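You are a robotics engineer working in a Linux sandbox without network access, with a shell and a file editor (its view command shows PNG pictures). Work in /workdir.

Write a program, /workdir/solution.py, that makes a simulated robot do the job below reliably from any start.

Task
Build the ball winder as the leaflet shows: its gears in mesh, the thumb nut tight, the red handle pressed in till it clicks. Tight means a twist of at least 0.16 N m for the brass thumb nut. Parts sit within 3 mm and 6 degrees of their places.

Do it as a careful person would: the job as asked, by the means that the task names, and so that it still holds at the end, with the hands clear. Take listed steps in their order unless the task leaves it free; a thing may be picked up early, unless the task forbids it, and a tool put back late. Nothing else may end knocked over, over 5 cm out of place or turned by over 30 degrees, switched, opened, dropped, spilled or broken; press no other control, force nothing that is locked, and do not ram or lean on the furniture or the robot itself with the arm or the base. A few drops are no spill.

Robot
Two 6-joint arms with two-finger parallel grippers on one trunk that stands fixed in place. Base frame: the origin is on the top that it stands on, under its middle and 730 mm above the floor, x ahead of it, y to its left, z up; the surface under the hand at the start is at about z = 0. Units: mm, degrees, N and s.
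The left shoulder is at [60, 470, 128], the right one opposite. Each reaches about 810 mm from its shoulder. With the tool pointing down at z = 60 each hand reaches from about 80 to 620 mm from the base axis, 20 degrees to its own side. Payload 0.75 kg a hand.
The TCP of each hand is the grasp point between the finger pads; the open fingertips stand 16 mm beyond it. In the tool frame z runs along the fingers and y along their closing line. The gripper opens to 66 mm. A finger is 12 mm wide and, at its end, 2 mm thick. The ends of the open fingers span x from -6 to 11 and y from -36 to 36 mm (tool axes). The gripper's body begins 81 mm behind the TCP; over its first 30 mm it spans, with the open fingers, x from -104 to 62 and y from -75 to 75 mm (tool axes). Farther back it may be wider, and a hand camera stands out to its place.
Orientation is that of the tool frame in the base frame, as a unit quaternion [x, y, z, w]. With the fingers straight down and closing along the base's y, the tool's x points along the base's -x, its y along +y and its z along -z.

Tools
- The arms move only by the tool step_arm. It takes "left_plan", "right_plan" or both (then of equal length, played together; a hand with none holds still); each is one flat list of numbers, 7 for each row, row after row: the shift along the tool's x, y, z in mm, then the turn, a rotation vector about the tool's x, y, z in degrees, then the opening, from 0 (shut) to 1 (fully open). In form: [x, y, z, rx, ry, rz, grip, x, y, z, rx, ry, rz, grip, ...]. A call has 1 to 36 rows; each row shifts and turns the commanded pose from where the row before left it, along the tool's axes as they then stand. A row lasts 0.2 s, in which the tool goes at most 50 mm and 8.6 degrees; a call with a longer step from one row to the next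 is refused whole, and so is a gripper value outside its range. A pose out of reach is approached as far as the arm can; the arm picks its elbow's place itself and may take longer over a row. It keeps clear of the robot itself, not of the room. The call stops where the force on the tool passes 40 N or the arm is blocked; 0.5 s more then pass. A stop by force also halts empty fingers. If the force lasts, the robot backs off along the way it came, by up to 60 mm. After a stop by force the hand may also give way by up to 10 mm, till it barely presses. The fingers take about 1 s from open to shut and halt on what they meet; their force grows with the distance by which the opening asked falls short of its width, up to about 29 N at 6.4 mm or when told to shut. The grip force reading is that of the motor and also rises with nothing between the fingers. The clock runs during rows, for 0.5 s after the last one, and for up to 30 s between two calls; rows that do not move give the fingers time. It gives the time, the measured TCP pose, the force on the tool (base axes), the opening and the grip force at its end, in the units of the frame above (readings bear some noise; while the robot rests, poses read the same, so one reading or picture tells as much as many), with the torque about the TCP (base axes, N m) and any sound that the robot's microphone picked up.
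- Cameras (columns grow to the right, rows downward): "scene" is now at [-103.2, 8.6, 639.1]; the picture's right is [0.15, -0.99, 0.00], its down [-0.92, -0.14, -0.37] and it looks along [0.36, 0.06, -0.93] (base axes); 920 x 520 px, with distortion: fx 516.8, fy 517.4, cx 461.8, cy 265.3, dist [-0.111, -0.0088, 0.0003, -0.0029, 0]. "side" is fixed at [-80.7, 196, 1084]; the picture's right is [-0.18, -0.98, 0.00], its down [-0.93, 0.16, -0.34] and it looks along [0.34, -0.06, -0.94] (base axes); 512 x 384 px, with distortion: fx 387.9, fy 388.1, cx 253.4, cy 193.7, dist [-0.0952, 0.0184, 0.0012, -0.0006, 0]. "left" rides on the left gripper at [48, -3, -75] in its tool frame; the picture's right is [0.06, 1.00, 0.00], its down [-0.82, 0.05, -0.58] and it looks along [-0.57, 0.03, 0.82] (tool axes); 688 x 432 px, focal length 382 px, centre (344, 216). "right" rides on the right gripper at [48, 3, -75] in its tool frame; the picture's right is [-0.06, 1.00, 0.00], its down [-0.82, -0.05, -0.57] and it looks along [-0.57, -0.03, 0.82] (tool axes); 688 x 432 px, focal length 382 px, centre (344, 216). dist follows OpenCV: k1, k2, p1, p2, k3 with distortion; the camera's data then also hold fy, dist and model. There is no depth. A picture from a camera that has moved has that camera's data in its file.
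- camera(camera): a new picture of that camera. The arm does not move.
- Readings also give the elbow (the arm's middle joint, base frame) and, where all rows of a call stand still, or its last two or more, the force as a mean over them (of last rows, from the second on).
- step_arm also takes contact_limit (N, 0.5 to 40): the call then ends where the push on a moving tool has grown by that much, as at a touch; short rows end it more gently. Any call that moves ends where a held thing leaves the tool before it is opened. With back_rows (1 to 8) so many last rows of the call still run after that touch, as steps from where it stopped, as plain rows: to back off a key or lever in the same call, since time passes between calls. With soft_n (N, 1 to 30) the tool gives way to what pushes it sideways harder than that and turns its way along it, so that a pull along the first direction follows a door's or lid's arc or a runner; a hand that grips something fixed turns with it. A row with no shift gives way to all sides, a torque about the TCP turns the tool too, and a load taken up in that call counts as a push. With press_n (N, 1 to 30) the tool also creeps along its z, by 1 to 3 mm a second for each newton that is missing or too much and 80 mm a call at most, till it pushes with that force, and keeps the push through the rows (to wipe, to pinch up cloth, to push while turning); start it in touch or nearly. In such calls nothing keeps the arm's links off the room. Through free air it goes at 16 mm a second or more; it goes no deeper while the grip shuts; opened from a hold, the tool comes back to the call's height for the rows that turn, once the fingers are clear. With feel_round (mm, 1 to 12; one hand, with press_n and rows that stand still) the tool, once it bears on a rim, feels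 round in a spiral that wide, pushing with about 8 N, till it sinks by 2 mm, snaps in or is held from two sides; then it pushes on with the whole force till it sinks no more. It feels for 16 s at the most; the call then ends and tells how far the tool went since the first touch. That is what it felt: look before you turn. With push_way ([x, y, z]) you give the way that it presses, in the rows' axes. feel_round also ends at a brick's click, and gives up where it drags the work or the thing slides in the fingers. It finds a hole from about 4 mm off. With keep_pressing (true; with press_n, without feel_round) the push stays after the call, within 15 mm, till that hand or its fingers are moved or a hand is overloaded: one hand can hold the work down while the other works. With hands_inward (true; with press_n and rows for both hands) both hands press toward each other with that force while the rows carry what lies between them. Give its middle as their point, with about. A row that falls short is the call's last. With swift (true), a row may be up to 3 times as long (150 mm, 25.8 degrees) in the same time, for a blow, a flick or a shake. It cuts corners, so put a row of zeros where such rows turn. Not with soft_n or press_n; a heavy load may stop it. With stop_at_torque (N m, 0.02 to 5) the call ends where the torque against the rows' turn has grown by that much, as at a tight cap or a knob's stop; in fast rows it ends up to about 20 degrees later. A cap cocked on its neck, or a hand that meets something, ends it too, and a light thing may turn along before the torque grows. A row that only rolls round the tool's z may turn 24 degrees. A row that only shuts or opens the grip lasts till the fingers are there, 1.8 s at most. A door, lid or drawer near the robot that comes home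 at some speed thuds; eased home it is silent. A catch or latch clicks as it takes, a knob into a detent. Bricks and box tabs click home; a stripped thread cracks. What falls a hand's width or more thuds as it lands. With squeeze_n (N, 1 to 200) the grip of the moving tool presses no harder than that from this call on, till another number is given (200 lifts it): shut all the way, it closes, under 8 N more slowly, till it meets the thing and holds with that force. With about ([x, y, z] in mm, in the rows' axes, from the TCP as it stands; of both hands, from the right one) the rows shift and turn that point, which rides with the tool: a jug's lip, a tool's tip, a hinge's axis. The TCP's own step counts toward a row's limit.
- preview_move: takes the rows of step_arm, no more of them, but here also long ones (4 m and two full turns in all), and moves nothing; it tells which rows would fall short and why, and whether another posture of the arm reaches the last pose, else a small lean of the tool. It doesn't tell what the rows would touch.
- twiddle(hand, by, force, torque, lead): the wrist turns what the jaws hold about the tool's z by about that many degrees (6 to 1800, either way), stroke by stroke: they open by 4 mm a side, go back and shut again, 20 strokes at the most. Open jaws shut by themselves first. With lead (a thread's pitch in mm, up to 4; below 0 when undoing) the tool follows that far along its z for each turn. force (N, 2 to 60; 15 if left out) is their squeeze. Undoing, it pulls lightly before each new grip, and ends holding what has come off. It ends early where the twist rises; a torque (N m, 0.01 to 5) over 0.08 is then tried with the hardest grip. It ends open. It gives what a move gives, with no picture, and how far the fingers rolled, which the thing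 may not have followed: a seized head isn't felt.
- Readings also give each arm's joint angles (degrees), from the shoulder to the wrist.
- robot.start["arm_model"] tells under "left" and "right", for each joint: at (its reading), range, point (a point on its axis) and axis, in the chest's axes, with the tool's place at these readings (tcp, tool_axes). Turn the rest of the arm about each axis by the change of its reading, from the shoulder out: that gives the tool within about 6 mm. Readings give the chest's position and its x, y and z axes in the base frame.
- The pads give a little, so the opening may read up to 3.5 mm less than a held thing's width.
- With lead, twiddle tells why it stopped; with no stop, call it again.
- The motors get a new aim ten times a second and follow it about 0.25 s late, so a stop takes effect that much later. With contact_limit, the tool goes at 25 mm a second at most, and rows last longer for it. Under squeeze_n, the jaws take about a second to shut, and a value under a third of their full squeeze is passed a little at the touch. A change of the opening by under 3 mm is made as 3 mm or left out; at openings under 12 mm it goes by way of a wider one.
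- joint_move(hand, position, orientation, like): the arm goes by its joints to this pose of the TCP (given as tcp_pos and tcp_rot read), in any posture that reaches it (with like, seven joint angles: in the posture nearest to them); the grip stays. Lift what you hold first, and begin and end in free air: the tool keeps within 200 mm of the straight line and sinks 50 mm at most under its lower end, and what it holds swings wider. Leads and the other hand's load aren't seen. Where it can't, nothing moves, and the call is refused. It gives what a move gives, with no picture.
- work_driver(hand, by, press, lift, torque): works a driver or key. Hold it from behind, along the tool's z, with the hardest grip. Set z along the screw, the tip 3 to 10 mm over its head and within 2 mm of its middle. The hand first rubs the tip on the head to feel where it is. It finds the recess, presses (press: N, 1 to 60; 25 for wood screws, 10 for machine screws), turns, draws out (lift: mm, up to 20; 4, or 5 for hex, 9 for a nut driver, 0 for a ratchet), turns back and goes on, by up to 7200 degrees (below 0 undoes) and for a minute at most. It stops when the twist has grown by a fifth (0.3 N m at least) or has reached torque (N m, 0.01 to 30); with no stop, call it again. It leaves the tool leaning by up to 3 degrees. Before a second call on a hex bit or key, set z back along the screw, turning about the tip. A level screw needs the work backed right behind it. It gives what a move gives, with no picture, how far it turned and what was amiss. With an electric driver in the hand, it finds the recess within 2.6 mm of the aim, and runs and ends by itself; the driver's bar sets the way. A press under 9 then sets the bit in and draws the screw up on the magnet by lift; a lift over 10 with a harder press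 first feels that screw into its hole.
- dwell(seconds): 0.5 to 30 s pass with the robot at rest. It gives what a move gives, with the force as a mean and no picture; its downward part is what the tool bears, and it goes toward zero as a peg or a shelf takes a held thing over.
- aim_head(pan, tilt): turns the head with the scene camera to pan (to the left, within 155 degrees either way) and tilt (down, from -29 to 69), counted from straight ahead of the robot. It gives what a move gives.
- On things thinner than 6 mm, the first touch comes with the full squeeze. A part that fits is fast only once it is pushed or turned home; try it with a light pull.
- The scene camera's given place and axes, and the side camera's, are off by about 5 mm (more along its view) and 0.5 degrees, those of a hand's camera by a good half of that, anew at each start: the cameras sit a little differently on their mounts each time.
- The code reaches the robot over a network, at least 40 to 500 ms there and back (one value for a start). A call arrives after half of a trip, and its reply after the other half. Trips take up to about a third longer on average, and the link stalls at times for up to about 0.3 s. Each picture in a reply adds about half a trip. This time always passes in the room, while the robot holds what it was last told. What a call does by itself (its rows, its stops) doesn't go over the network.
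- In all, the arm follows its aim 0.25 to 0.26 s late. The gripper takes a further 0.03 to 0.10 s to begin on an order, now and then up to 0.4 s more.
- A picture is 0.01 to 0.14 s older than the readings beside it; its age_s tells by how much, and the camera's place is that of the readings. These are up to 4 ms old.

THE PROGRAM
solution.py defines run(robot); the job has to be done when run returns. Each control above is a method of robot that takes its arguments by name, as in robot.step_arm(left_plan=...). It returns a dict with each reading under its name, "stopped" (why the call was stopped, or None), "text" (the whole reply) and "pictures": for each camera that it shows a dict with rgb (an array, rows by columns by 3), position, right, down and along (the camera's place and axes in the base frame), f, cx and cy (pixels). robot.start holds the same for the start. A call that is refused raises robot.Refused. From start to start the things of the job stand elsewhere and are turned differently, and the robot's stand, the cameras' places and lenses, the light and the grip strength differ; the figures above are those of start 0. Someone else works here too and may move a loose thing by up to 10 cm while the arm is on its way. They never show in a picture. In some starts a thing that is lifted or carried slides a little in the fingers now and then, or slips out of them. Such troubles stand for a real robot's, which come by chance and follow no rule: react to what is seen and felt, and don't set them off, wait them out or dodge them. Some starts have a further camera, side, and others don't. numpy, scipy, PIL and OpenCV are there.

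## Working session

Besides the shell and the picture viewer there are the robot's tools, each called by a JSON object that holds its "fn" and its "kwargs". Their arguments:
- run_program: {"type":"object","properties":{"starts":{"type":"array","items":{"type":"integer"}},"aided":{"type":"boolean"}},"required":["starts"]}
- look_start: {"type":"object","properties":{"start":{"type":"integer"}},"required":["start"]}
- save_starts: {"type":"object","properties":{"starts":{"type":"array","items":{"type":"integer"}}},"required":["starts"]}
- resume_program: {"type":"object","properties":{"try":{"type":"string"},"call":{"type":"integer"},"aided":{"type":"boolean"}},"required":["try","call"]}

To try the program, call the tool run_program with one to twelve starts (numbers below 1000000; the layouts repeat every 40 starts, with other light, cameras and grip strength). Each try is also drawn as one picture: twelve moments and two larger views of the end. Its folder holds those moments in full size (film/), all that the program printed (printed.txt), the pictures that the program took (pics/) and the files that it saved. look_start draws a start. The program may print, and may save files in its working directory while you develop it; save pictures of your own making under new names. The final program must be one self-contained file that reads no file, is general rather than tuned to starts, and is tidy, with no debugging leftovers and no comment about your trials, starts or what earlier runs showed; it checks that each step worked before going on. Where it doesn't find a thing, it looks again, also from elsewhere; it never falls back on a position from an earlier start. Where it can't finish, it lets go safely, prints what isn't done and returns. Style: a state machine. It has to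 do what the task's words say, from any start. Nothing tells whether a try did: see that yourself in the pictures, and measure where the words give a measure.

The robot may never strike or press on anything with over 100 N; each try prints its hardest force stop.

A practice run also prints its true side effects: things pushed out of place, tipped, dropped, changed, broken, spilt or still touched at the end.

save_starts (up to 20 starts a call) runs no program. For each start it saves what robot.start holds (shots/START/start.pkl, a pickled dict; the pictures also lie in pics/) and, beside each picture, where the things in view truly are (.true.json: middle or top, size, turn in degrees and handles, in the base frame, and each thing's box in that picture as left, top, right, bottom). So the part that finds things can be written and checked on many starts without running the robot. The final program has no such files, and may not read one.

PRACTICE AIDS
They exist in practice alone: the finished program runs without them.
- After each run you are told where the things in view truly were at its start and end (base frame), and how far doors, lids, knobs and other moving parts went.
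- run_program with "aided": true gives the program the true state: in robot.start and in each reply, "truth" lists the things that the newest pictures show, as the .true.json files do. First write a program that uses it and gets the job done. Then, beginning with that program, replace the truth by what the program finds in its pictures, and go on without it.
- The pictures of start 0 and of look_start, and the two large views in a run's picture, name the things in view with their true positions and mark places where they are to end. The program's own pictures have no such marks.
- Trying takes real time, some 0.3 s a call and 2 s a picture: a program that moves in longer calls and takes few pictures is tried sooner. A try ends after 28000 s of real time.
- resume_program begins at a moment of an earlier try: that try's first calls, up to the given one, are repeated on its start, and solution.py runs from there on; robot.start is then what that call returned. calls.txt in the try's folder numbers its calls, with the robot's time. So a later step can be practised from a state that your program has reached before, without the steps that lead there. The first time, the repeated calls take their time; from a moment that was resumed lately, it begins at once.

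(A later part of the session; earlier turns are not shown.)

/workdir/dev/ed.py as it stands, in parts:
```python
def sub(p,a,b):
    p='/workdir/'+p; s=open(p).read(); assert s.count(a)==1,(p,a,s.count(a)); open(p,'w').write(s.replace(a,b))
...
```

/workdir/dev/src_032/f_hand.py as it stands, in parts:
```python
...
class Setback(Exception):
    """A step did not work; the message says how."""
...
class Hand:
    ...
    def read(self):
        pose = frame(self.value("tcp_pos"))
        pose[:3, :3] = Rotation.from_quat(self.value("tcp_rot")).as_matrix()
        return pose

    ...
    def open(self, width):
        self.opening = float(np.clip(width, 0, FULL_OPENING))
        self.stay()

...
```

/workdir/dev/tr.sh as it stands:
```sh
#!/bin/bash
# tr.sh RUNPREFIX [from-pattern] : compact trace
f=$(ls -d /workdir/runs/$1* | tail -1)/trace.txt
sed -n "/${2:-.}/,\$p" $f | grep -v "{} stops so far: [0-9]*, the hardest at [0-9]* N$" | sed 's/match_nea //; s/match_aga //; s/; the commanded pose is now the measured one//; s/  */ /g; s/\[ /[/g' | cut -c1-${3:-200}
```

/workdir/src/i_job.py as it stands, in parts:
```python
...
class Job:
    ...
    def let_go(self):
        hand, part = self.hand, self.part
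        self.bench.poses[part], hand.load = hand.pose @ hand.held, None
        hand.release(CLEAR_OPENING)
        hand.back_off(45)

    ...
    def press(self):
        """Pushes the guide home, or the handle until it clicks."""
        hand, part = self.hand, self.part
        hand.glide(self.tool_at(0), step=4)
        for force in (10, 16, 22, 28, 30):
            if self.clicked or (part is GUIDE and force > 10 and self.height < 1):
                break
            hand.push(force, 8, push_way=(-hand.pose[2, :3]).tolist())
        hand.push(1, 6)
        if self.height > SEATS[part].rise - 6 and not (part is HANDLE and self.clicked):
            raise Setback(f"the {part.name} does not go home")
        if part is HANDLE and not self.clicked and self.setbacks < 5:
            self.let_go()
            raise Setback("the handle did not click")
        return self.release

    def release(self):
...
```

```bash
cd /workdir && dev/tr.sh 032_start120 "" 170 | sed -n '168,335p' | cut -c1-140
```

```text
 [155] glide to [0. -74.6 42.3] miss [0. 0.2 -1.1] [-0.3 -0. 0.1] F [-1.9, -2.6, 0.7]
 [156] glide to [0. -74.6 37.5] miss [0.1 0.2 1.8] [-0.1 -0.1 -0.2] F [-0.8, 6.0, 13.2]
 [157] pic 44 r d=0.5/0.2 at [1.5 -72.8 70.6] w 27.2
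 crank wheel q0.70 [-0.4 -74.6 40.1] tilt 0.4 yaw -19.6
== release [157] t=293.3 real=422 crank wheel right
== verify [159] t=298.8 real=430 crank wheel right
 [160] pic 45 r d=0.2/0.0 at [4. -71.7 113.7] w 47.5
 crank wheel q0.73 [-0.2 -74.3 40. ] tilt 0.3 yaw -17.6
== survey [160] t=298.8 real=431 thumb nut right
 [163] pic 46 overview True [-0.4 -0. -0. ]
 find_part thumb nut q0.90 [89.4 -89. 9. ] tilt 0.0 yaw -0.0
 find_part handle q0.92 [87. 208.2 12.9] tilt 85.6 yaw -53.3
 find_part yarn guide q0.93 [105.4 245.1 10.8] tilt 0.2 yaw 0.5
== choose [163] t=305.1 real=438 thumb nut right
== approach [163] t=305.1 real=439 thumb nut right
 [166] pic 47 r d=0.4/0.1 at [88.5 -88.2 83.2] w 47.5
 match_lyi thumb nut q0.70 [89. -88.7 9. ] tilt 0.0 yaw -0.0
 [167] settle 0x [-1.7 -0.5 0.3] F [0.3, 2.1, 4.6]
 [168] pic 48 r d=0.2/0.1 at [90.8 -88.8 50.5] w 47.5
 match_lyi thumb nut q0.64 [89. -88.5 9.1] tilt 0.0 yaw -0.0
== take [168] t=315.3 real=448 thumb nut right
 [170] settle 0x [-1.1 0.2 -0.5] F [-0.5, 1.7, 4.5]
 [173] pic 49 r d=0.0/0.0 at [90.7 -88.7 57.7] w 25.9
 thumb nut q0.88 [90.3 -89. 38.6] tilt 0.8 yaw 0.1
== route [173] t=322.0 real=454 thumb nut right
== align [173] t=322.0 real=454 thumb nut right
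 [176] pic 50 r d=0.1/0.0 at [1. -73. 123.] w 25.9
 thumb nut q0.66 [0.4 -73.5 104.4] tilt 0.5 yaw 20.2
 [178] pic 51 r d=0.1/0.0 at [1.5 -74.1 112.8] w 25.9
 thumb nut q0.80 [0.6 -74.7 94.5] tilt 0.2 yaw 20.2
== enter [178] t=328.6 real=463 thumb nut right
 [179] glide to [0. -74.6 89. ] miss [0.7 0.1 0.8] [-0.3 0.2 0.2] F [0.6, 0.7, 4.5]
 [180] glide to [0. -74.6 86.8] miss [-0.2 0.4 0.1] [-0.1 -0.1 -0.4] F [1.3, 1.3, 4.0]
 [181] glide to [0. -74.6 83.9] miss [-0.1 0.1 -1.3] [-0.1 -0.2 0.2] F [-0.4, 1.0, 4.8]
 [182] glide to [0. -74.6 79.6] miss [0.6 0.6 -0.3] [-0.1 -0.2 0.2] F [-1.4, 1.8, 3.7]
 [183] glide to [0. -74.6 76.3] miss [-0.1 0.3 0.4] [0.1 0.3 -0.2] F [-0.2, 0.2, 5.6]
 [184] pic 52 r d=0.1/0.0 at [0.9 -73.8 95. ] w 25.9
 thumb nut q0.93 [0.4 -74.1 76. ] tilt 2.1 yaw 19.6
== screw [184] t=336.5 real=474 thumb nut right
 [185] roll 110 Tz 0.06 j6 158.0 F [-0.2, 2.8, 8.9]
 [188] pic 53 r d=1.4/0.2 at [2.2 -75.6 91.6] w 39.0
 thumb nut q0.64 [0.1 -74.7 76.1] tilt 0.1 yaw 20.0
 [190] settle 2x [0. -0. 0.9] F [2.2, 11.2, -1.9]
 [192] roll 308 Tz 0.03 j6 158.0 F [1.6, 5.6, -0.7]
 [195] pic 54 r d=0.1/0.0 at [-0.7 -75.4 95.3] w 38.3
 thumb nut q0.66 [0. -74.7 75.5] tilt 0.1 yaw 20.0
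 [195] settle 0x [-1.1 -0.2 -0.3] F [1.4, 7.2, -1.6]
 [197] roll 310 Tz 0.07 j6 157.0 F [0.8, 6.0, -0.5]
 [200] pic 55 r d=0.0/0.0 at [-0.9 -75.8 95.2] w 38.2
 thumb nut q0.75 [0.1 -74.7 74.8] tilt 0.0 yaw 20.0
 [203] settle 3x [-0.1 0.7 0.3] F [-0.6, 0.6, -1.3]
 [205] roll 310 Tz 0.11 j6 158.0 F [-0.1, -2.9, -2.4]
 [208] pic 56 r d=0.0/0.0 at [-0.8 -74.1 94.9] w 38.8
 thumb nut q0.68 [0.1 -74.7 73.9] tilt 0.0 yaw 20.0
 [208] settle 0x [-0. -1. -1.4] F [0.5, 5.2, -0.8]
 [210] roll 310 Tz 0.1 j6 158.0 F [0.8, -2.5, 0.2]
 [213] pic 57 r d=0.1/0.0 at [-1.2 -74.5 94.4] w 38.9
 thumb nut q0.71 [0. -74.6 72.9] tilt 0.1 yaw 20.0
 [213] settle 0x [-0.6 -1.1 -2. ] F [-0.4, -3.1, -3.8]
 [216] roll 310 Tz 0.06 j6 157.0 F [-1.8, -8.0, -2.9]
 [219] pic 58 r d=0.1/0.0 at [-1.3 -74.1 94.7] w 38.2
 thumb nut q0.61 [-0.2 -74.6 72.7] tilt 0.1 yaw 20.0
 [221] settle 2x [0.4 0. 0.4] F [1.9, 12.0, -1.1]
 [224] roll 310 Tz 0.05 j6 157.0 F [-0.4, 2.8, -4.3]
 [227] pic 59 r d=0.1/0.0 at [1.8 -76.8 91.3] w 38.3
 thumb nut q0.61 [0.3 -75. 72.4] tilt 0.3 yaw 20.0
 [230] settle 3x [-0.2 0.7 0.5] F [2.1, 14.3, -1.2]
 [232 t=457.1] step_arm {'stop_at_torque': 0.12} stopped in row 27 (right hand): the torque grew by the amount asked
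 [232] roll 310 Tz -0.24 j6 48.0 F [-0.3, 0.5, 1.8]
 [235] pic 60 r d=0.1/0.0 at [-0.8 -75.9 91.5] w 38.2
 thumb nut q0.69 [0.2 -74.9 72. ] tilt 0.3 yaw 20.0
 [237] settle 2x [0.7 -0.4 -0.6] F [0.0, -3.5, -0.7]
== tighten [238] t=465.8 real=669 thumb nut right
 [239] roll 5 Tz 0.24 j6 -149.0 F [0.2, -10.3, -0.2]
 [240] roll 5 Tz 0.32 j6 -144.0 F [-1.0, -10.0, 0.4]
 [241] roll 5 Tz 0.3 j6 -139.0 F [1.6, -4.8, -0.5]
 [242] roll 5 Tz 0.08 j6 -133.0 F [0.6, -10.9, -2.0]
 [243] roll 5 Tz 0.28 j6 -128.0 F [0.8, -11.3, -2.0]
 [244] roll 5 Tz 0.29 j6 -124.0 F [2.7, -2.7, 0.6]
 [245] roll 5 Tz 0.23 j6 -118.0 F [2.8, -7.1, -0.4]
 [246] roll 5 Tz -0.04 j6 -113.0 F [3.9, -9.8, 0.1]
 [247] roll 5 Tz -0.01 j6 -107.0 F [5.1, 0.2, 2.9]
 [248] roll 5 Tz 0.37 j6 -104.0 F [7.2, 0.0, 1.2]
== release [248] t=481.3 real=701 thumb nut right
== verify [250] t=486.0 real=707 thumb nut right
 [251] pic 61 r LOOSE d=0.0/0.0 at [11.1 -74. 137.2] w 42.0
 thumb nut q0.05 [8.5 -74.2 70.3] tilt 0.8 yaw -49.0
 SETBACK the thumb nut is not in its seat
== recover [251] t=486.0 real=708 thumb nut right
== survey [253] t=489.6 real=711 thumb nut right
 [257] pic 62 overview True [-1.1 -0.7 -0.3]
 find_part thumb nut q0.90 [1.6 -74.5 68. ] tilt 0.2 yaw 0.0
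 find_part handle q0.92 [86.8 209.4 12.9] tilt 85.5 yaw -53.1
 find_part yarn guide q0.94 [104.9 246.3 10.6] tilt 0.4 yaw 0.4
== search [257] t=500.7 real=720 thumb nut right
 [260] pic 63 r d=0.6/0.3 at [9.4 -79. 128.5] w 66.0
 find_part thumb nut q0.55 [-12.1 -70.7 56.7] tilt 26.7 yaw 41.0
== choose [260] t=511.3 real=737 thumb nut right
== approach [260] t=511.3 real=741 thumb nut right
 [264] pic 64 r d=0.4/0.2 at [12.4 -75.9 125.5] w 47.0
 match_lyi thumb nut q0.01 [-11.5 -70.2 56.7] tilt 26.9 yaw 41.1
 find_part thumb nut q0.80 [0. -74.8 71.8] tilt 0.1 yaw -0.0
 [265] settle 0x [-1.2 -0.8 -0.9] F [0.6, 0.5, 4.5]
 [266] pic 65 r d=0.8/0.1 at [1.2 -76.2 114.1] w 47.0
 match_lyi thumb nut q0.67 [-0.4 -74.7 71.7] tilt 0.1 yaw -0.0
== take [266] t=535.3 real=761 thumb nut right
 [269] settle 1x [0.1 0.9 0.6] F [1.6, 9.1, -2.9]
== screw [270] t=541.8 real=766 thumb nut right
 [271 t=543.1] step_arm {'stop_at_torque': 0.12} stopped in row 3 (right hand): the torque grew by the amount asked
 [271] roll 60 Tz -0.19 j6 104.0 F [-0.2, 1.7, 0.5]
 [274] pic 66 r d=0.3/0.0 at [-1. -74.7 92.2] w 38.9
 thumb nut q0.72 [0.1 -74.7 70.5] tilt 0.2 yaw -0.0
 [278] settle 4x [-0.2 -0.8 -1.2] F [-0.5, -0.4, -5.1]
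== tighten [279] t=553.9 real=778 thumb nut right
 [280] roll 5 Tz 0.25 j6 -77.0 F [1.2, 0.0, -0.3]
 [281] roll 5 Tz 0.13 j6 -71.0 F [2.2, 2.0, -0.3]
 [282] roll 5 Tz 0.08 j6 -66.0 F [-0.6, -1.5, 0.2]
 [283] roll 5 Tz 0.13 j6 -61.0 F [0.0, -1.5, -0.1]
 [284] roll 5 Tz 0.34 j6 -57.0 F [-0.1, -3.2, 0.4]
== release [284] t=561.7 real=795 thumb nut right
== verify [286] t=566.6 real=799 thumb nut right
 [287] pic 67 r d=0.3/0.1 at [0.8 -74.9 135.4] w 45.6
 thumb nut q0.75 [2.1 -76.2 76.2] tilt 2.1 yaw -23.4
 [290] pic 68 r d=0.6/0.2 at [-1.2 -106.6 150.2] w 65.6
 crank wheel q0.75 [-0.2 -74.1 39.2] tilt 0.3 yaw 6.4
 find_cran crank wheel q0.37 [-0.2 -74.1 39.2] tilt 0.3 yaw -113.6
== survey [290] t=571.6 real=805 handle right
 [293] pic 69 overview True [-1.1 -0.4 -0.3]
 find_part handle q0.94 [86.5 208.9 13.6] tilt 85.7 yaw -53.2
 find_part yarn guide q0.96 [104.8 246.2 10.7] tilt 0.4 yaw 0.4
== choose [293] t=578.6 real=812 handle right
== approach [293] t=578.6 real=821 handle left
 [296] pic 70 l d=1.2/0.5 at [51.2 181.5 78.9] w 31.8
 match_lyi handle q0.73 [86.2 208.8 15.1] tilt 85.5 yaw -53.0
 [297] settle 0x [-1. 0.3 -2.5] F [0.5, -2.2, 5.2]
 [298] pic 71 l d=0.1/0.1 at [56.9 187.2 53.6] w 31.8
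 match_lyi handle q0.78 [85.9 208.5 15.3] tilt 85.1 yaw -53.1
== take [298] t=597.6 real=844 handle left
 [301] settle 1x [0.1 0.6 -0.4] F [3.9, -10.8, -3.3]
 [304] pic 72 l d=0.1/0.0 at [59.2 189.6 58. ] w 11.0
 handle q0.76 [85.3 209.3 42.9] tilt 85.5 yaw -53.2
== route [304] t=608.8 real=854 handle left
== hand_over [304] t=608.8 real=854 handle left
 [307] pic 73 l d=0.7/0.3 at [75.5 -31.2 185.1] w 11.0
 handle q0.73 [81.6 -28.7 149.3] tilt 30.5 yaw -41.0
 [310] settle 0x [-1.9 -0.3 0.3] F [-1.2, 0.6, 5.0]
 [311] pic 74 r d=0.3/0.2 at [36.7 -69.6 240.2] w 44.6
 handle q0.68 [81.6 -27.9 149.2] tilt 31.0 yaw -40.7
 [312] settle 0x [-0. 0.6 1.4] F [-0.3, 0.4, 5.6]
 [313] pic 75 r d=0.1/0.1 at [46.8 -59.3 220.8] w 44.6
 handle q0.62 [81.9 -28. 149. ] tilt 30.9 yaw -40.8
 [314] settle 0x [0.4 0.4 -0.5] F [-1.1, -0.5, 4.8]
 [321] pic 76 r d=0.2/0.0 at [57.5 -49.3 205.2] w 17.3
 handle q0.71 [82.6 -28.2 148.5] tilt 30.8 yaw -40.4
== route [321] t=639.4 real=891 handle right
== sight [321] t=639.4 real=891 handle right
 [325] pic 77 r d=0.2/0.1 at [-1.6 -117.8 128.5] w 17.3
 handle q0.86 [-2.2 -118.2 63. ] tilt 0.2 yaw -40.5
 crank wheel q0.73 [0. -74.4 39.5] tilt 0.3 yaw -113.5
 find_cran crank wheel q0.78 [0. -74.4 39.5] tilt 0.3 yaw -113.5
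== enter [325] t=645.4 real=898 handle right
 [326] glide to [-14.7 -108.4 57.6] miss [-0.3 -0.3 -0. ] [0.1 0.2 0.1] F [-0.2, -9.6, 0.8]
 [327] glide to [-14.7 -108.4 54.6] miss [-0.4 -0.4 -0. ] [-0.3 -0.1 -0.1] F [-0.1, -7.9, 1.0]
 [328] glide to [-14.7 -108.4 51.6] miss [1.1 0.4 0.1] [0. -0.1 -0.1] F [-1.8, 0.7, 4.7]
 [329] glide to [-14.7 -108.4 48.7] miss [0.8 0.3 1. ] [-0.3 -0.1 0.2] F [0.9, -0.8, 5.2]
 [330] glide to [-14.7 -108.4 46.7] miss [0.5 0.6 -1. ] [-0.2 -0.1 0.4] F [0.0, 0.6, 4.4]
== press [330] t=654.0 real=910 handle right
 [331] glide to [-14.7 -108.4 40.1] miss [0.2 0.5 1.5] [0.1 0. -0.1] F [-0.1, 3.2, 11.6]
```

```bash
cd /workdir && python3 - <<'P'
exec(open('dev/ed.py').read())
sub('src/i_job.py','''        if part is HANDLE and not self.clicked and self.setbacks < 5:
            self.let_go()
            raise Setback("the handle did not click")
        return self.release
''','''        if part is HANDLE and not self.clicked:
            if self.setbacks < 5:
                self.let_go()
                raise Setback("the handle did not click")
            print("Not sure: the handle is in its hole, but no click was heard.")
        return self.release
''')
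P
dev/build.sh dev
```

```text
  2   5 115 solution.py
```

{"fn": "run_program", "kwargs": {"starts": [154,155,156,157,158,159,160,161,162,163,164,165]}}

```text
start 154: the program ran to its end; ended at 575 s after 297 calls; force stops 0; side effects: none; picture: runs/033_start154/film.png
truly, at the start (base frame, mm): small gear middle [135.0, 220.0, 20.0], turned 164.0 degrees; yarn spindle middle [93.0, 317.0, 67.0], turned 8.0 degrees; crank wheel middle [83.0, -209.0, 24.0], turned 23.0 degrees; yarn guide middle [250.0, 270.0, 63.0], turned -90.0 degrees; brass thumb nut middle [262.0, -44.0, 16.0], turned 94.0 degrees; crank handle middle [289.0, 211.0, 17.0], turned 56.0 degrees; ball winder leaflet middle [461.0, 235.0, 133.0], turned -96.0 degrees; red jumper middle [466.0, -107.0, 24.0], its own corners (two of the hem, then the upper outer ends) [[479.0, -11.0, 5.0], [554.0, -193.0, 3.0], [491.0, -150.0, 8.0], [411.0, -113.0, 3.0]], the middle of its top edge [532.0, -83.0, 1.0], 20% lying open; winder project board middle [190.0, 20.0, 14.0], turned -90.0 degrees; ball winder base middle [145.0, 25.0, 49.0], turned -90.0 degrees
truly, at the end (base frame, mm): small gear middle [143.0, 25.0, 50.0], turned 165.0 degrees; yarn spindle middle [144.0, 68.0, 96.0], turned 33.0 degrees; crank wheel middle [141.0, -52.0, 54.0], turned -38.0 degrees; yarn guide middle [145.0, 142.0, 73.0], turned -91.0 degrees; brass thumb nut middle [142.0, -52.0, 77.0], turned 79.0 degrees; crank handle middle [170.0, -75.0, 76.0], turned -7.0 degrees; ball winder leaflet middle [461.0, 235.0, 133.0], turned -96.0 degrees
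The ball winder is built.

start 155: the program ran to its end; ended at 572 s after 323 calls; force stops 0; side effects: none; picture: runs/033_start155/film.png
truly, at the start (base frame, mm): small gear middle [265.0, 118.0, 20.0], turned -10.0 degrees; yarn spindle middle [119.0, 240.0, 67.0], turned -47.0 degrees; crank wheel middle [107.0, -216.0, 24.0], turned -149.0 degrees; yarn guide middle [250.0, 270.0, 63.0], turned -90.0 degrees; brass thumb nut middle [294.0, 216.0, 16.0], turned -134.0 degrees; crank handle middle [205.0, 240.0, 17.0], turned -105.0 degrees; ball winder leaflet middle [460.0, 317.0, 133.0], turned -89.0 degrees; red jumper middle [466.0, -107.0, 24.0], its own corners (two of the hem, then the upper outer ends) [[479.0, -11.0, 5.0], [554.0, -193.0, 3.0], [491.0, -150.0, 8.0], [411.0, -113.0, 3.0]], the middle of its top edge [532.0, -83.0, 1.0], 20% lying open; winder project board middle [190.0, 20.0, 14.0], turned -90.0 degrees; ball winder base middle [145.0, 25.0, 49.0], turned -90.0 degrees
truly, at the end (base frame, mm): small gear middle [142.0, 31.0, 50.0], turned -3.0 degrees; yarn spindle middle [144.0, 73.0, 96.0], turned -22.0 degrees; crank wheel middle [141.0, -47.0, 54.0], turned 163.0 degrees; yarn guide middle [145.0, 148.0, 73.0], turned -91.0 degrees; brass thumb nut middle [141.0, -47.0, 77.0], turned 17.0 degrees; crank handle middle [106.0, -36.0, 76.0], turned 166.0 degrees; ball winder leaflet middle [460.0, 317.0, 133.0], turned -89.0 degrees
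The ball winder is built.

start 156: the program ran to its end; ended at 733 s after 391 calls; force stops 0; side effects: none; picture: runs/033_start156/film.png
truly, at the start (base frame, mm): small gear middle [286.0, 154.0, 20.0], turned -92.0 degrees; yarn spindle middle [124.0, 279.0, 67.0], turned -172.0 degrees; crank wheel middle [163.0, -208.0, 24.0], turned 37.0 degrees; yarn guide middle [250.0, 270.0, 63.0], turned -90.0 degrees; brass thumb nut middle [315.0, 22.0, 9.0], turned 2.0 degrees; crank handle middle [130.0, 193.0, 17.0], turned 167.0 degrees; red jumper middle [466.0, -107.0, 24.0], its own corners (two of the hem, then the upper outer ends) [[479.0, -11.0, 5.0], [554.0, -193.0, 3.0], [491.0, -150.0, 8.0], [411.0, -113.0, 3.0]], the middle of its top edge [532.0, -83.0, 1.0], 20% lying open; ball winder leaflet middle [463.0, 315.0, 133.0], turned -84.0 degrees; winder project board middle [190.0, 20.0, 14.0], turned -90.0 degrees; ball winder base middle [145.0, 25.0, 49.0], turned -90.0 degrees
truly, at the end (base frame, mm): small gear middle [146.0, 33.0, 50.0], turned -61.0 degrees; yarn spindle middle [146.0, 75.0, 96.0], turned -144.0 degrees; crank wheel middle [146.0, -44.0, 54.0], turned 21.0 degrees; yarn guide middle [146.0, 151.0, 73.0], turned -88.0 degrees; brass thumb nut middle [146.0, -44.0, 77.0], turned -146.0 degrees; crank handle middle [180.0, -31.0, 76.0], turned 0.0 degrees; ball winder leaflet middle [463.0, 315.0, 133.0], turned -84.0 degrees
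Setback: the crank wheel does not show in the fingers.
Setback: the crank wheel does not show in the fingers.
Setback: the crank wheel does not show in the fingers.
Setback: the right arm was stopped: stopped in row 1 (right hand): the held thing left the tool; the commanded pose is now the measured one.
The ball winder is built.

start 157: the program ran to its end; ended at 835 s after 356 calls; force stops 0; side effects: none; picture: runs/033_start157/film.png
truly, at the start (base frame, mm): small gear middle [311.0, -157.0, 19.0], turned -130.0 degrees; yarn spindle middle [144.0, 299.0, 67.0], turned 141.0 degrees; crank wheel middle [150.0, -205.0, 24.0], turned -90.0 degrees; yarn guide middle [250.0, 270.0, 63.0], turned -90.0 degrees; brass thumb nut middle [290.0, -29.0, 16.0], turned 130.0 degrees; crank handle middle [149.0, 213.0, 17.0], turned -91.0 degrees; ball winder leaflet middle [471.0, 255.0, 133.0], turned -91.0 degrees; red jumper middle [466.0, -107.0, 24.0], its own corners (two of the hem, then the upper outer ends) [[479.0, -11.0, 5.0], [554.0, -193.0, 3.0], [491.0, -150.0, 8.0], [411.0, -113.0, 3.0]], the middle of its top edge [532.0, -83.0, 1.0], 20% lying open
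truly, at the end (base frame, mm): small gear middle [145.0, 28.0, 50.0], turned 19.0 degrees; yarn spindle middle [145.0, 71.0, 96.0], turned 137.0 degrees; crank wheel middle [145.0, -49.0, 54.0], turned -112.0 degrees; yarn guide middle [145.0, 146.0, 73.0], turned -92.0 degrees; brass thumb nut middle [145.0, -49.0, 77.0], turned 119.0 degrees; crank handle middle [131.0, -83.0, 76.0], turned 65.0 degrees; ball winder leaflet middle [471.0, 255.0, 133.0], turned -91.0 degrees
The ball winder is built.

start 158: the program ran to its end; ended at 676 s after 305 calls; force stops 0; side effects: none; picture: runs/033_start158/film.png
truly, at the start (base frame, mm): small gear middle [299.0, 64.0, 20.0], turned -117.0 degrees; yarn spindle middle [123.0, 212.0, 67.0], turned -11.0 degrees; crank wheel middle [150.0, -255.0, 24.0], turned -90.0 degrees; yarn guide middle [250.0, 220.0, 63.0], turned -90.0 degrees; brass thumb nut middle [288.0, -32.0, 16.0], turned 130.0 degrees; crank handle middle [205.0, 211.0, 17.0], turned -93.0 degrees; ball winder leaflet middle [508.0, 208.0, 133.0], turned -81.0 degrees; winder project board middle [190.0, -30.0, 14.0], turned -90.0 degrees; ball winder base middle [145.0, -25.0, 49.0], turned -90.0 degrees; red jumper middle [466.0, -157.0, 24.0], its own corners (two of the hem, then the upper outer ends) [[479.0, -61.0, 5.0], [554.0, -243.0, 3.0], [491.0, -200.0, 8.0], [411.0, -163.0, 3.0]], the middle of its top edge [532.0, -133.0, 1.0], 20% lying open
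truly, at the end (base frame, mm): small gear middle [145.0, -22.0, 50.0], turned -91.0 degrees; yarn spindle middle [144.0, 21.0, 96.0], turned 7.0 degrees; crank wheel middle [144.0, -99.0, 54.0], turned -120.0 degrees; yarn guide middle [145.0, 96.0, 73.0], turned -88.0 degrees; brass thumb nut middle [144.0, -99.0, 77.0], turned 113.0 degrees; crank handle middle [126.0, -131.0, 76.0], turned 148.0 degrees; ball winder leaflet middle [508.0, 208.0, 133.0], turned -81.0 degrees; red jumper middle [466.0, -157.0, 24.0], its own corners (two of the hem, then the upper outer ends) [[479.0, -61.0, 5.0], [554.0, -243.0, 3.0], [491.0, -200.0, 8.0], [411.0, -163.0, 3.0]], the middle of its top edge [532.0, -133.0, 1.0], 20% lying open
The ball winder is built.

start 159: the program ran to its end; ended at 773 s after 422 calls; force stops 0; side effects: none; picture: runs/033_start159/film.png
truly, at the start (base frame, mm): small gear middle [266.0, -148.0, 20.0], turned -33.0 degrees; yarn spindle middle [97.0, 307.0, 67.0], turned -10.0 degrees; crank wheel middle [76.0, -218.0, 24.0], turned 123.0 degrees; yarn guide middle [250.0, 270.0, 63.0], turned -90.0 degrees; brass thumb nut middle [315.0, 36.0, 9.0], turned -119.0 degrees; crank handle middle [308.0, 169.0, 15.0], turned 48.0 degrees; ball winder leaflet middle [486.0, 266.0, 133.0], turned -95.0 degrees; red jumper middle [466.0, -107.0, 24.0], its own corners (two of the hem, then the upper outer ends) [[479.0, -11.0, 5.0], [554.0, -193.0, 3.0], [491.0, -150.0, 8.0], [411.0, -113.0, 3.0]], the middle of its top edge [532.0, -83.0, 1.0], 20% lying open
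truly, at the end (base frame, mm): small gear middle [144.0, 29.0, 50.0], turned -42.0 degrees; yarn spindle middle [144.0, 71.0, 96.0], turned 8.0 degrees; crank wheel middle [142.0, -49.0, 54.0], turned 59.0 degrees; yarn guide middle [145.0, 146.0, 73.0], turned -91.0 degrees; brass thumb nut middle [142.0, -49.0, 77.0], turned 28.0 degrees; crank handle middle [161.0, -17.0, 76.0], turned 77.0 degrees; ball winder leaflet middle [486.0, 266.0, 133.0], turned -95.0 degrees
Setback: the right hand does not see the handle.
Setback: the right hand does not see the handle.
Setback: the handle slipped out.
Setback: the left arm was stopped: stopped in row 5 (left hand): the held thing left the tool; the commanded pose is now the measured one.
The ball winder is built.

start 160: the program ran to its end; ended at 561 s after 325 calls; force stops 0; side effects: none; picture: runs/033_start160/film.png
truly, at the start (base frame, mm): small gear middle [258.0, -145.0, 20.0], turned 78.0 degrees; yarn spindle middle [124.0, 282.0, 67.0], turned 71.0 degrees; crank wheel middle [150.0, -205.0, 24.0], turned -90.0 degrees; yarn guide middle [250.0, 270.0, 63.0], turned -90.0 degrees; brass thumb nut middle [234.0, -64.0, 16.0], turned -77.0 degrees; crank handle middle [203.0, 212.0, 17.0], turned 112.0 degrees; ball winder leaflet middle [460.0, 300.0, 133.0], turned -90.0 degrees; red jumper middle [466.0, -107.0, 24.0], its own corners (two of the hem, then the upper outer ends) [[479.0, -11.0, 5.0], [554.0, -193.0, 3.0], [491.0, -150.0, 8.0], [411.0, -113.0, 3.0]], the middle of its top edge [532.0, -83.0, 1.0], 20% lying open
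truly, at the end (base frame, mm): small gear middle [144.0, 26.0, 50.0], turned 68.0 degrees; yarn spindle middle [144.0, 68.0, 96.0], turned 99.0 degrees; crank wheel middle [143.0, -51.0, 54.0], turned -123.0 degrees; yarn guide middle [145.0, 143.0, 73.0], turned -89.0 degrees; brass thumb nut middle [143.0, -51.0, 77.0], turned -167.0 degrees; crank handle middle [123.0, -82.0, 76.0], turned 64.0 degrees; ball winder leaflet middle [460.0, 300.0, 133.0], turned -90.0 degrees
The ball winder is built.

start 161: the program ran to its end; ended at 1647 s after 613 calls; force stops 2, the hardest at 52 N; side effects: none; picture: runs/033_start161/film.png
truly, at the start (base frame, mm): small gear middle [304.0, 139.0, 20.0], turned 75.0 degrees; yarn spindle middle [95.0, 272.0, 67.0], turned 62.0 degrees; crank wheel middle [268.0, -224.0, 24.0], turned -1.0 degrees; yarn guide middle [250.0, 270.0, 63.0], turned -90.0 degrees; brass thumb nut middle [101.0, -180.0, 16.0], turned 133.0 degrees; crank handle middle [243.0, -42.0, 17.0], turned -115.0 degrees; winder project board middle [190.0, 20.0, 14.0], turned -90.0 degrees; red jumper middle [466.0, -107.0, 24.0], its own corners (two of the hem, then the upper outer ends) [[479.0, -11.0, 5.0], [554.0, -193.0, 3.0], [491.0, -150.0, 8.0], [411.0, -113.0, 3.0]], the middle of its top edge [532.0, -83.0, 1.0], 20% lying open; ball winder base middle [145.0, 25.0, 49.0], turned -90.0 degrees; ball winder leaflet middle [482.0, 289.0, 133.0], turned -86.0 degrees
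truly, at the end (base frame, mm): small gear middle [126.0, -13.0, 50.0], turned 66.0 degrees; yarn spindle middle [139.0, 27.0, 96.0], turned 172.0 degrees; crank wheel middle [102.0, -87.0, 54.0], turned 34.0 degrees; yarn guide middle [250.0, 271.0, 63.0], turned -73.0 degrees; brass thumb nut middle [102.0, -87.0, 77.0], turned 82.0 degrees; crank handle middle [132.0, -67.0, 76.0], turned -105.0 degrees; ball winder leaflet middle [482.0, 289.0, 133.0], turned -86.0 degrees
Setback: the handle is not in its seat.
Setback: the right arm was stopped: stopped in row 6 (right hand): the held thing left the tool; the commanded pose is now the measured one.
Setback: the handle is not where it was.
Setback: the handle is not where it was.
Setback: the right arm was stopped: stopped in row 9 (right hand): the force on the tool passed its limit at 40 N (the readings are from after the stop); the commanded pose is now the measured one.
Setback: the right arm was stopped: stopped in row 3 (right hand): the force on the tool passed its limit at 52 N (the readings are from after the stop); the commanded pose is now the measured one.
Setback: the handle is not where it was.
Setback: the handle is not where it was.
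Setback: the handle is not where it was.
Setback: the handle is not where it was.
Setback: the handle is not where it was.
Setback: the handle is not where it was.
Setback: the handle is not where it was.
Setback: the handle is not where it was.
Not done: handle, yarn guide

start 162: the program ran to its end; ended at 553 s after 307 calls; force stops 0; side effects: none; picture: runs/033_start162/film.png
truly, at the start (base frame, mm): small gear middle [292.0, 200.0, 20.0], turned -24.0 degrees; yarn spindle middle [79.0, 249.0, 67.0], turned -134.0 degrees; crank wheel middle [259.0, -220.0, 24.0], turned -2.0 degrees; yarn guide middle [250.0, 270.0, 63.0], turned -90.0 degrees; brass thumb nut middle [254.0, 58.0, 16.0], turned -114.0 degrees; crank handle middle [305.0, -58.0, 15.0], turned -3.0 degrees; ball winder leaflet middle [464.0, 241.0, 133.0], turned -85.0 degrees; red jumper middle [466.0, -107.0, 24.0], its own corners (two of the hem, then the upper outer ends) [[479.0, -11.0, 5.0], [554.0, -193.0, 3.0], [491.0, -150.0, 8.0], [411.0, -112.0, 3.0]], the middle of its top edge [532.0, -83.0, 1.0], 20% lying open; winder project board middle [190.0, 20.0, 14.0], turned -90.0 degrees; ball winder base middle [145.0, 25.0, 49.0], turned -90.0 degrees
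truly, at the end (base frame, mm): small gear middle [143.0, 30.0, 50.0], turned -4.0 degrees; yarn spindle middle [144.0, 73.0, 96.0], turned -92.0 degrees; crank wheel middle [142.0, -47.0, 54.0], turned -16.0 degrees; yarn guide middle [145.0, 148.0, 73.0], turned -91.0 degrees; brass thumb nut middle [142.0, -47.0, 77.0], turned -75.0 degrees; crank handle middle [177.0, -58.0, 76.0], turned 8.0 degrees; ball winder leaflet middle [464.0, 241.0, 133.0], turned -85.0 degrees
The ball winder is built.

start 163: the program ran to its end; ended at 607 s after 319 calls; force stops 0; side effects: none; picture: runs/033_start163/film.png
truly, at the start (base frame, mm): small gear middle [279.0, 64.0, 20.0], turned 100.0 degrees; yarn spindle middle [123.0, 243.0, 67.0], turned -112.0 degrees; crank wheel middle [217.0, -206.0, 24.0], turned 115.0 degrees; yarn guide middle [250.0, 270.0, 63.0], turned -90.0 degrees; brass thumb nut middle [282.0, -63.0, 16.0], turned 162.0 degrees; crank handle middle [185.0, 330.0, 13.0], turned 136.0 degrees; ball winder leaflet middle [490.0, 241.0, 133.0], turned -78.0 degrees; winder project board middle [190.0, 20.0, 14.0], turned -90.0 degrees; red jumper middle [466.0, -107.0, 24.0], its own corners (two of the hem, then the upper outer ends) [[479.0, -11.0, 5.0], [554.0, -193.0, 3.0], [491.0, -150.0, 8.0], [411.0, -112.0, 3.0]], the middle of its top edge [532.0, -83.0, 1.0], 20% lying open; ball winder base middle [145.0, 25.0, 49.0], turned -90.0 degrees
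truly, at the end (base frame, mm): small gear middle [145.0, 27.0, 50.0], turned 132.0 degrees; yarn spindle middle [145.0, 70.0, 96.0], turned -97.0 degrees; crank wheel middle [145.0, -50.0, 54.0], turned 101.0 degrees; yarn guide middle [145.0, 144.0, 73.0], turned -89.0 degrees; brass thumb nut middle [145.0, -50.0, 77.0], turned 30.0 degrees; crank handle middle [139.0, -14.0, 76.0], turned 84.0 degrees; ball winder leaflet middle [490.0, 241.0, 133.0], turned -78.0 degrees
The ball winder is built.

start 164: the program ran to its end; ended at 663 s after 366 calls; force stops 1, the hardest at 41 N; side effects: none; picture: runs/033_start164/film.png
truly, at the start (base frame, mm): small gear middle [296.0, -136.0, 20.0], turned -143.0 degrees; yarn spindle middle [109.0, 270.0, 67.0], turned 165.0 degrees; crank wheel middle [80.0, -212.0, 24.0], turned 131.0 degrees; yarn guide middle [250.0, 270.0, 63.0], turned -90.0 degrees; brass thumb nut middle [259.0, 149.0, 16.0], turned 53.0 degrees; crank handle middle [336.0, 170.0, 8.0], turned 168.0 degrees; ball winder leaflet middle [474.0, 226.0, 133.0], turned -92.0 degrees; winder project board middle [190.0, 20.0, 14.0], turned -90.0 degrees; ball winder base middle [145.0, 25.0, 49.0], turned -90.0 degrees; red jumper middle [466.0, -107.0, 24.0], its own corners (two of the hem, then the upper outer ends) [[479.0, -11.0, 5.0], [554.0, -193.0, 3.0], [491.0, -150.0, 8.0], [411.0, -113.0, 3.0]], the middle of its top edge [532.0, -83.0, 1.0], 20% lying open
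truly, at the end (base frame, mm): small gear middle [145.0, 27.0, 50.0], turned -148.0 degrees; yarn spindle middle [145.0, 69.0, 96.0], turned -175.0 degrees; crank wheel middle [145.0, -51.0, 54.0], turned 73.0 degrees; yarn guide middle [146.0, 144.0, 73.0], turned -91.0 degrees; brass thumb nut middle [145.0, -51.0, 77.0], turned 27.0 degrees; crank handle middle [155.0, -15.0, 76.0], turned -147.0 degrees; ball winder leaflet middle [474.0, 226.0, 133.0], turned -92.0 degrees
Setback: the thumb nut is not where it was.
The ball winder is built.

start 165: the program ran to its end; ended at 673 s after 376 calls; force stops 0; side effects: none; picture: runs/033_start165/film.png
truly, at the start (base frame, mm): small gear middle [303.0, 27.0, 20.0], turned 20.0 degrees; yarn spindle middle [165.0, 292.0, 67.0], turned -125.0 degrees; crank wheel middle [150.0, -205.0, 24.0], turned -90.0 degrees; yarn guide middle [250.0, 270.0, 63.0], turned -90.0 degrees; brass thumb nut middle [294.0, 170.0, 16.0], turned -141.0 degrees; crank handle middle [240.0, -51.0, 17.0], turned -100.0 degrees; ball winder leaflet middle [486.0, 276.0, 133.0], turned -97.0 degrees; winder project board middle [190.0, 20.0, 14.0], turned -90.0 degrees; red jumper middle [466.0, -107.0, 24.0], its own corners (two of the hem, then the upper outer ends) [[479.0, -11.0, 5.0], [554.0, -193.0, 3.0], [491.0, -150.0, 8.0], [411.0, -113.0, 3.0]], the middle of its top edge [532.0, -83.0, 1.0], 20% lying open; ball winder base middle [145.0, 25.0, 49.0], turned -90.0 degrees
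truly, at the end (base frame, mm): small gear middle [143.0, 30.0, 50.0], turned 124.0 degrees; yarn spindle middle [144.0, 72.0, 96.0], turned -125.0 degrees; crank wheel middle [141.0, -48.0, 54.0], turned -160.0 degrees; yarn guide middle [145.0, 147.0, 73.0], turned -91.0 degrees; brass thumb nut middle [141.0, -48.0, 77.0], turned -96.0 degrees; crank handle middle [107.0, -60.0, 76.0], turned 104.0 degrees; ball winder leaflet middle [486.0, 276.0, 133.0], turned -97.0 degrees
Setback: the crank wheel does not show in the fingers.
Setback: the crank wheel does not show in the fingers.
Setback: the crank wheel does not show in the fingers.
Setback: the right arm was stopped: stopped in row 1 (right hand): the held thing left the tool; the commanded pose is now the measured one.
Setback: the thumb nut slipped out.
The ball winder is built.
```

```bash
cd /workdir && dev/tr.sh 033_start161 "" 170 | sed -n '/== sight.*handle/,$p' | cut -c1-150 | grep -v "yarn guide" | head -135
```

```text
== sight [290] t=575.3 real=1019 handle left
 [294] pic 69 l d=0.2/0.1 at [49.2 -61.8 123.6] w 17.5
 handle q0.69 [48.2 -60.5 59.5] tilt 0.2 yaw 179.9
 crank wheel q0.86 [-0.1 -74.7 38.9] tilt 0.2 yaw 4.0
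 find_cran crank wheel q0.89 [-0.1 -74.7 38.9] tilt 0.2 yaw 4.0
== enter [294] t=582.2 real=1031 handle left
 [295] glide to [36.8 -72.1 57.6] miss [1.2 -0.5 3.5] [-0.2 -0.1 0. ] F [-2.5, 16.4, 0.5]
 [296] glide to [36.8 -72.1 58.1] miss [0.7 -0.1 -2. ] [0.1 -0. 0.1] F [2.0, -3.9, 5.5]
 [297] glide to [36.8 -72.1 53.1] miss [-0.4 -0. 2. ] [0.1 -0. 0. ] F [1.5, -4.3, 5.4]
 [298] glide to [36.8 -72.1 52.1] miss [-0.6 -1. 0.3] [-0.2 -0.1 -0.1] F [1.1, -2.6, 4.8]
 [299] glide to [36.8 -72.1 49.4] miss [-0.9 1.2 -2. ] [0.1 0.1 0.2] F [1.1, -4.0, 5.4]
 [300] glide to [36.8 -72.1 44.4] miss [-0.4 1.9 -2.2] [0.6 0.2 0.1] F [-3.9, 15.5, 0.1]
== press [300] t=591.2 real=1047 handle left
 [301] glide to [36.8 -72.1 40.1] miss [0.6 -3.1 2.1] [-0.4 -0.1 -0.2] F [2.9, -8.8, -0.2]
 [302] push (10, 8) {'push_way': [0.2114185406803306, 0.0028643174414351787, 0.9773914243240495]} tcp [39.1 -79.5 105. ] tilt 14.3 F [4.0, -11.2, 13.0
 [303 t=596.8] step_arm {'press_n': 16, 'push_way': [0.24641457600325778, 0.019588723944749052, 0.9689665312214614]} heard: snap
 [303] push (16, 8) {'push_way': [0.24641457600325778, 0.019588723944749052, 0.9689665312214614]} tcp [38.7 -80.4 103.6] tilt 15.5 F [1.1, -7.0, 19.7]
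 [304] push (1, 6) {} tcp [39.1 -77.6 103.7] tilt 14.9 F [2.0, -0.4, 6.4] T [-0.38, -0.07, 0.0]
== release [304] t=598.6 real=1075 handle left
== verify [306] t=603.4 real=1082 handle left
 [307] pic 70 l d=0.1/0.0 at [29.9 -64.3 145.8] w 37.6
 handle q0.84 [36.7 -76.2 40.8] tilt 0.0 yaw 179.9
 SETBACK the handle is not in its seat
== recover [307] t=603.4 real=1083 handle left
== survey [309] t=606.6 real=1086 handle left
 [312] pic 71 overview True [-0.7 -1.2 -0.3]
 find_part handle q0.83 [35.5 -74.8 44. ] tilt 0.8 yaw 0.1
== search [312] t=612.5 real=1093 handle left
 [315] pic 72 r d=0.7/0.0 at [36.1 -78.6 128.6] w 66.0
 find_part handle q1.14 [36.9 -76.4 41. ] tilt 0.1 yaw -0.0
== choose [315] t=621.7 real=1101 handle left
== approach [315] t=621.7 real=1103 handle right
 [318] pic 73 r d=0.2/0.2 at [38.8 -88.5 158.8] w 38.0
 match_lyi handle q0.78 [36.7 -76.5 41.1] tilt 0.1 yaw -0.0
 [320] settle 1x [0.9 1.1 1.3] F [-1.1, 0.1, 4.0]
 [321] pic 74 r d=0.2/0.1 at [35.7 -80.9 126.2] w 38.0
 match_lyi handle q0.85 [36.6 -76.5 41.1] tilt 0.1 yaw 0.0
== take [321] t=631.9 real=1114 handle right
 [323] settle 0x [-0.2 -0.9 0.7] F [1.5, 3.0, 5.8]
 [326] pic 75 r d=0.1/0.1 at [34.2 -78.2 117.4] w 17.2
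 handle q0.64 [35.1 -81.1 52.7] tilt 1.7 yaw 2.0
== route [326] t=638.2 real=1125 handle right
== sight [326] t=638.2 real=1125 handle right
 [330] pic 76 r LOOSE d=0.0/0.0 at [51.9 -83.4 130.9] w 17.8
 handle q0.40 [51.4 -89.1 66.5] tilt 2.2 yaw -39.4
 crank wheel q0.14 [0.9 -73.7 39.2] tilt 0.4 yaw 9.0
 find_cran crank wheel q0.00 [0.9 -73.7 39.2] tilt 0.4 yaw 9.0
 [334] pic 77 r d=0.1/0.0 at [51.9 -78.7 120.5] w 17.8
 handle q0.62 [50.7 -84.5 56.9] tilt 3.2 yaw -38.0
 crank wheel q0.16 [-0. -73.3 39.2] tilt 0.2 yaw 0.4
 find_cran crank wheel q0.00 [-0. -73.3 39.2] tilt 0.2 yaw 0.4
 [337] pic 78 r LOOSE d=0.0/0.0 at [-1.9 -107.2 174.3] w 17.8
 crank wheel q0.14 [0.7 -76.8 37.8] tilt 0.1 yaw 3.7
 [340] pic 79 r LOOSE d=0.0/0.0 at [-27.4 -72.8 176. ] w 18.2
 crank wheel q0.11 [-1.5 -74.3 38. ] tilt 0.0 yaw 4.2
 [341 t=663.9] step_arm {} stopped in row 6 (right hand): the held thing left the tool
 SETBACK the right arm was stopped: stopped in row 6 (right hand): the held thing left the tool
== recover [341] t=663.9 real=1218 handle right
== survey [343] t=666.9 real=1225 handle right
 [346] pic 80 overview True [-10. 14.4 3.4]
 find_part handle q0.64 [-56.8 -105.6 62. ] tilt 97.9 yaw 58.9
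== search [346] t=672.5 real=1250 handle right
 [349] pic 81 r LOOSE d=0.0/0.0 at [-31.5 -141.6 129.6] w 66.0
 find_part handle q0.36 [-31.3 -146.3 53.4] tilt 79.9 yaw 173.2
 [352] pic 82 r LOOSE d=0.0/0.0 at [-10.4 -134. 129.4] w 66.0
 find_part handle q0.37 [-7.2 -135.3 47.6] tilt 70.1 yaw -150.9
== choose [352] t=702.3 real=1335 handle right
== approach [352] t=702.3 real=1339 handle right
 [356] pic 83 r LOOSE d=0.0/0.0 at [-42.8 -135.7 122.8] w 32.0
 match_lyi handle q0.14 [-57. -105.9 61.7] tilt 97.0 yaw 60.3
 find_part handle q0.40 [-45.8 -114.1 52.9] tilt 88.5 yaw 65.7
 [357] settle 0x [0.9 0.3 -0.6] F [-0.4, 2.6, 5.6]
 [358] pic 84 r LOOSE d=0.0/0.0 at [-24.7 -133.1 86.5] w 32.0
 match_lyi handle q0.15 [-45.5 -113.9 53.4] tilt 88.1 yaw 66.1
 find_part handle q0.31 [-41.1 -114.9 57.8] tilt 86.1 yaw 66.9
 SETBACK the handle is not where it was
== recover [358] t=741.3 real=1449 handle right
== survey [360] t=749.1 real=1467 handle right
 [363] pic 85 overview True [-51.4 34.7 8.7]
 find_part handle q0.71 [-15.7 -138.8 20.5] tilt 90.7 yaw 52.1
== search [363] t=755.7 real=1498 handle right
 [366] pic 86 r LOOSE d=0.0/0.0 at [37.8 -182.8 129.5] w 66.0
 find_part handle q0.42 [-3. -157. 56.3] tilt 91.5 yaw -138.7
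 [369] pic 87 r d=3.0/0.5 at [-20.3 -162.3 126.5] w 66.0
 find_part handle q0.44 [2.8 -143.2 29.3] tilt 99.2 yaw 76.1
== choose [369] t=795.4 real=1611 handle right
== approach [369] t=795.4 real=1615 handle right
 [373] pic 88 r LOOSE d=0.0/0.0 at [6.9 -182.1 83. ] w 22.4
 match_lyi handle q0.03 [-16.3 -139.2 20.7] tilt 90.6 yaw 53.3
 find_part handle q0.34 [-50.5 -81.2 59.3] tilt 88.6 yaw 37.0
 SETBACK the handle is not where it was
== recover [373] t=818.5 real=1679 handle right
== survey [375] t=829.6 real=1703 handle right
 [378] pic 89 overview True [-45.2 77.6 0.3]
 find_part handle q0.63 [-0.3 -183.1 16.5] tilt 89.6 yaw 60.8
== search [378] t=838.6 real=1742 handle right
 [381] pic 90 r LOOSE d=0.0/0.0 at [20.7 -235.8 128.3] w 66.0
 find_part handle q0.42 [-0.1 -96.5 57.4] tilt 83.1 yaw 19.6
 [384] pic 91 r LOOSE d=0.0/0.0 at [61.7 -221. 130.2] w 66.0
 find_part handle q0.43 [-16.8 -169.6 13.9] tilt 72.4 yaw 179.0
 [389] pic 92 l d=2.6/0.2 at [-104.3 251.9 201.8] w 65.3
 find_part handle q0.00 [36.8 -72.1 40.1] tilt 0.0 yaw 0.0
 [392] pic 93 l d=2.8/0.4 at [35.5 280.9 165.8] w 65.3
 find_part handle q0.00 [36.8 -72.1 40.1] tilt 0.0 yaw 0.0
 [395] pic 94 l d=1.0/0.1 at [135.3 255.7 131.1] w 65.3
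 find_part handle q0.00 [36.8 -72.1 40.1] tilt 0.0 yaw 0.0
 [398] pic 95 l LOOSE d=0.0/0.0 at [-31.9 123.5 129.2] w 65.3
 find_part handle q0.00 [36.8 -72.1 40.1] tilt 0.0 yaw 0.0
 [401] pic 96 l LOOSE d=0.0/0.0 at [49.8 136.2 165.6] w 65.3
 find_part handle q0.47 [-9.1 -274.6 22.8] tilt 104.0 yaw 5.0
 [404] pic 97 l d=0.4/0.1 at [146. 115.8 129.4] w 65.3
 find_part handle q0.00 [36.8 -72.1 40.1] tilt 0.0 yaw 0.0
 [407] pic 98 l LOOSE d=0.0/0.0 at [58.5 -36.9 129.5] w 65.3
 find_part handle q0.01 [36.6 -74.2 40.3] tilt 0.1 yaw -0.0
 [410] pic 99 l d=0.5/0.1 at [152.2 -39.1 129.6] w 65.3
 find_part handle q0.01 [37.1 -72.8 48.2] tilt 0.5 yaw 0.0
 [415] pic 100 r LOOSE d=0.0/0.0 at [-35.3 -273.8 131.4] w 66.0
 find_part handle q0.48 [84.4 -77.4 28.6] tilt 64.4 yaw -81.0
== choose [415] t=944.0 real=2026 handle right
== approach [415] t=944.0 real=2030 handle right
 [416 t=954.2] step_arm {} stopped in row 9 (right hand): the force on the tool passed its limit at 40 N (the readings are from after the stop)
 SETBACK the right arm was stopped: stopped in row 9 (right hand): the force on the tool passed its limit at 40 N (the readings are from after the sto
== recover [416] t=954.2 real=2056 handle right
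== survey [418] t=957.1 real=2065 handle right
 [421] pic 101 overview True [-42.7 67.5 -1.1]
 find_part handle q0.59 [12.9 -148.6 17.2] tilt 90.6 yaw 64.5
== search [421] t=962.3 real=2085 handle right
 [424] pic 102 r LOOSE d=0.0/0.0 at [75.9 -178.8 130.4] w 66.0
 find_part handle q0.37 [6.3 -148.6 52. ] tilt 94.5 yaw -118.4
 [427] pic 103 r d=1.4/0.3 at [10.1 -168. 128.4] w 66.0
 find_part handle q0.43 [33.8 -149.5 16.3] tilt 89.9 yaw 83.9
== choose [427] t=993.1 real=2183 handle right
== approach [427] t=993.1 real=2187 handle right
 [429 t=1009.7] step_arm {} stopped in row 3 (right hand): the force on the tool passed its limit at 52 N (the readings are from after the stop)
 SETBACK the right arm was stopped: stopped in row 3 (right hand): the force on the tool passed its limit at 52 N (the readings are from after the sto
```

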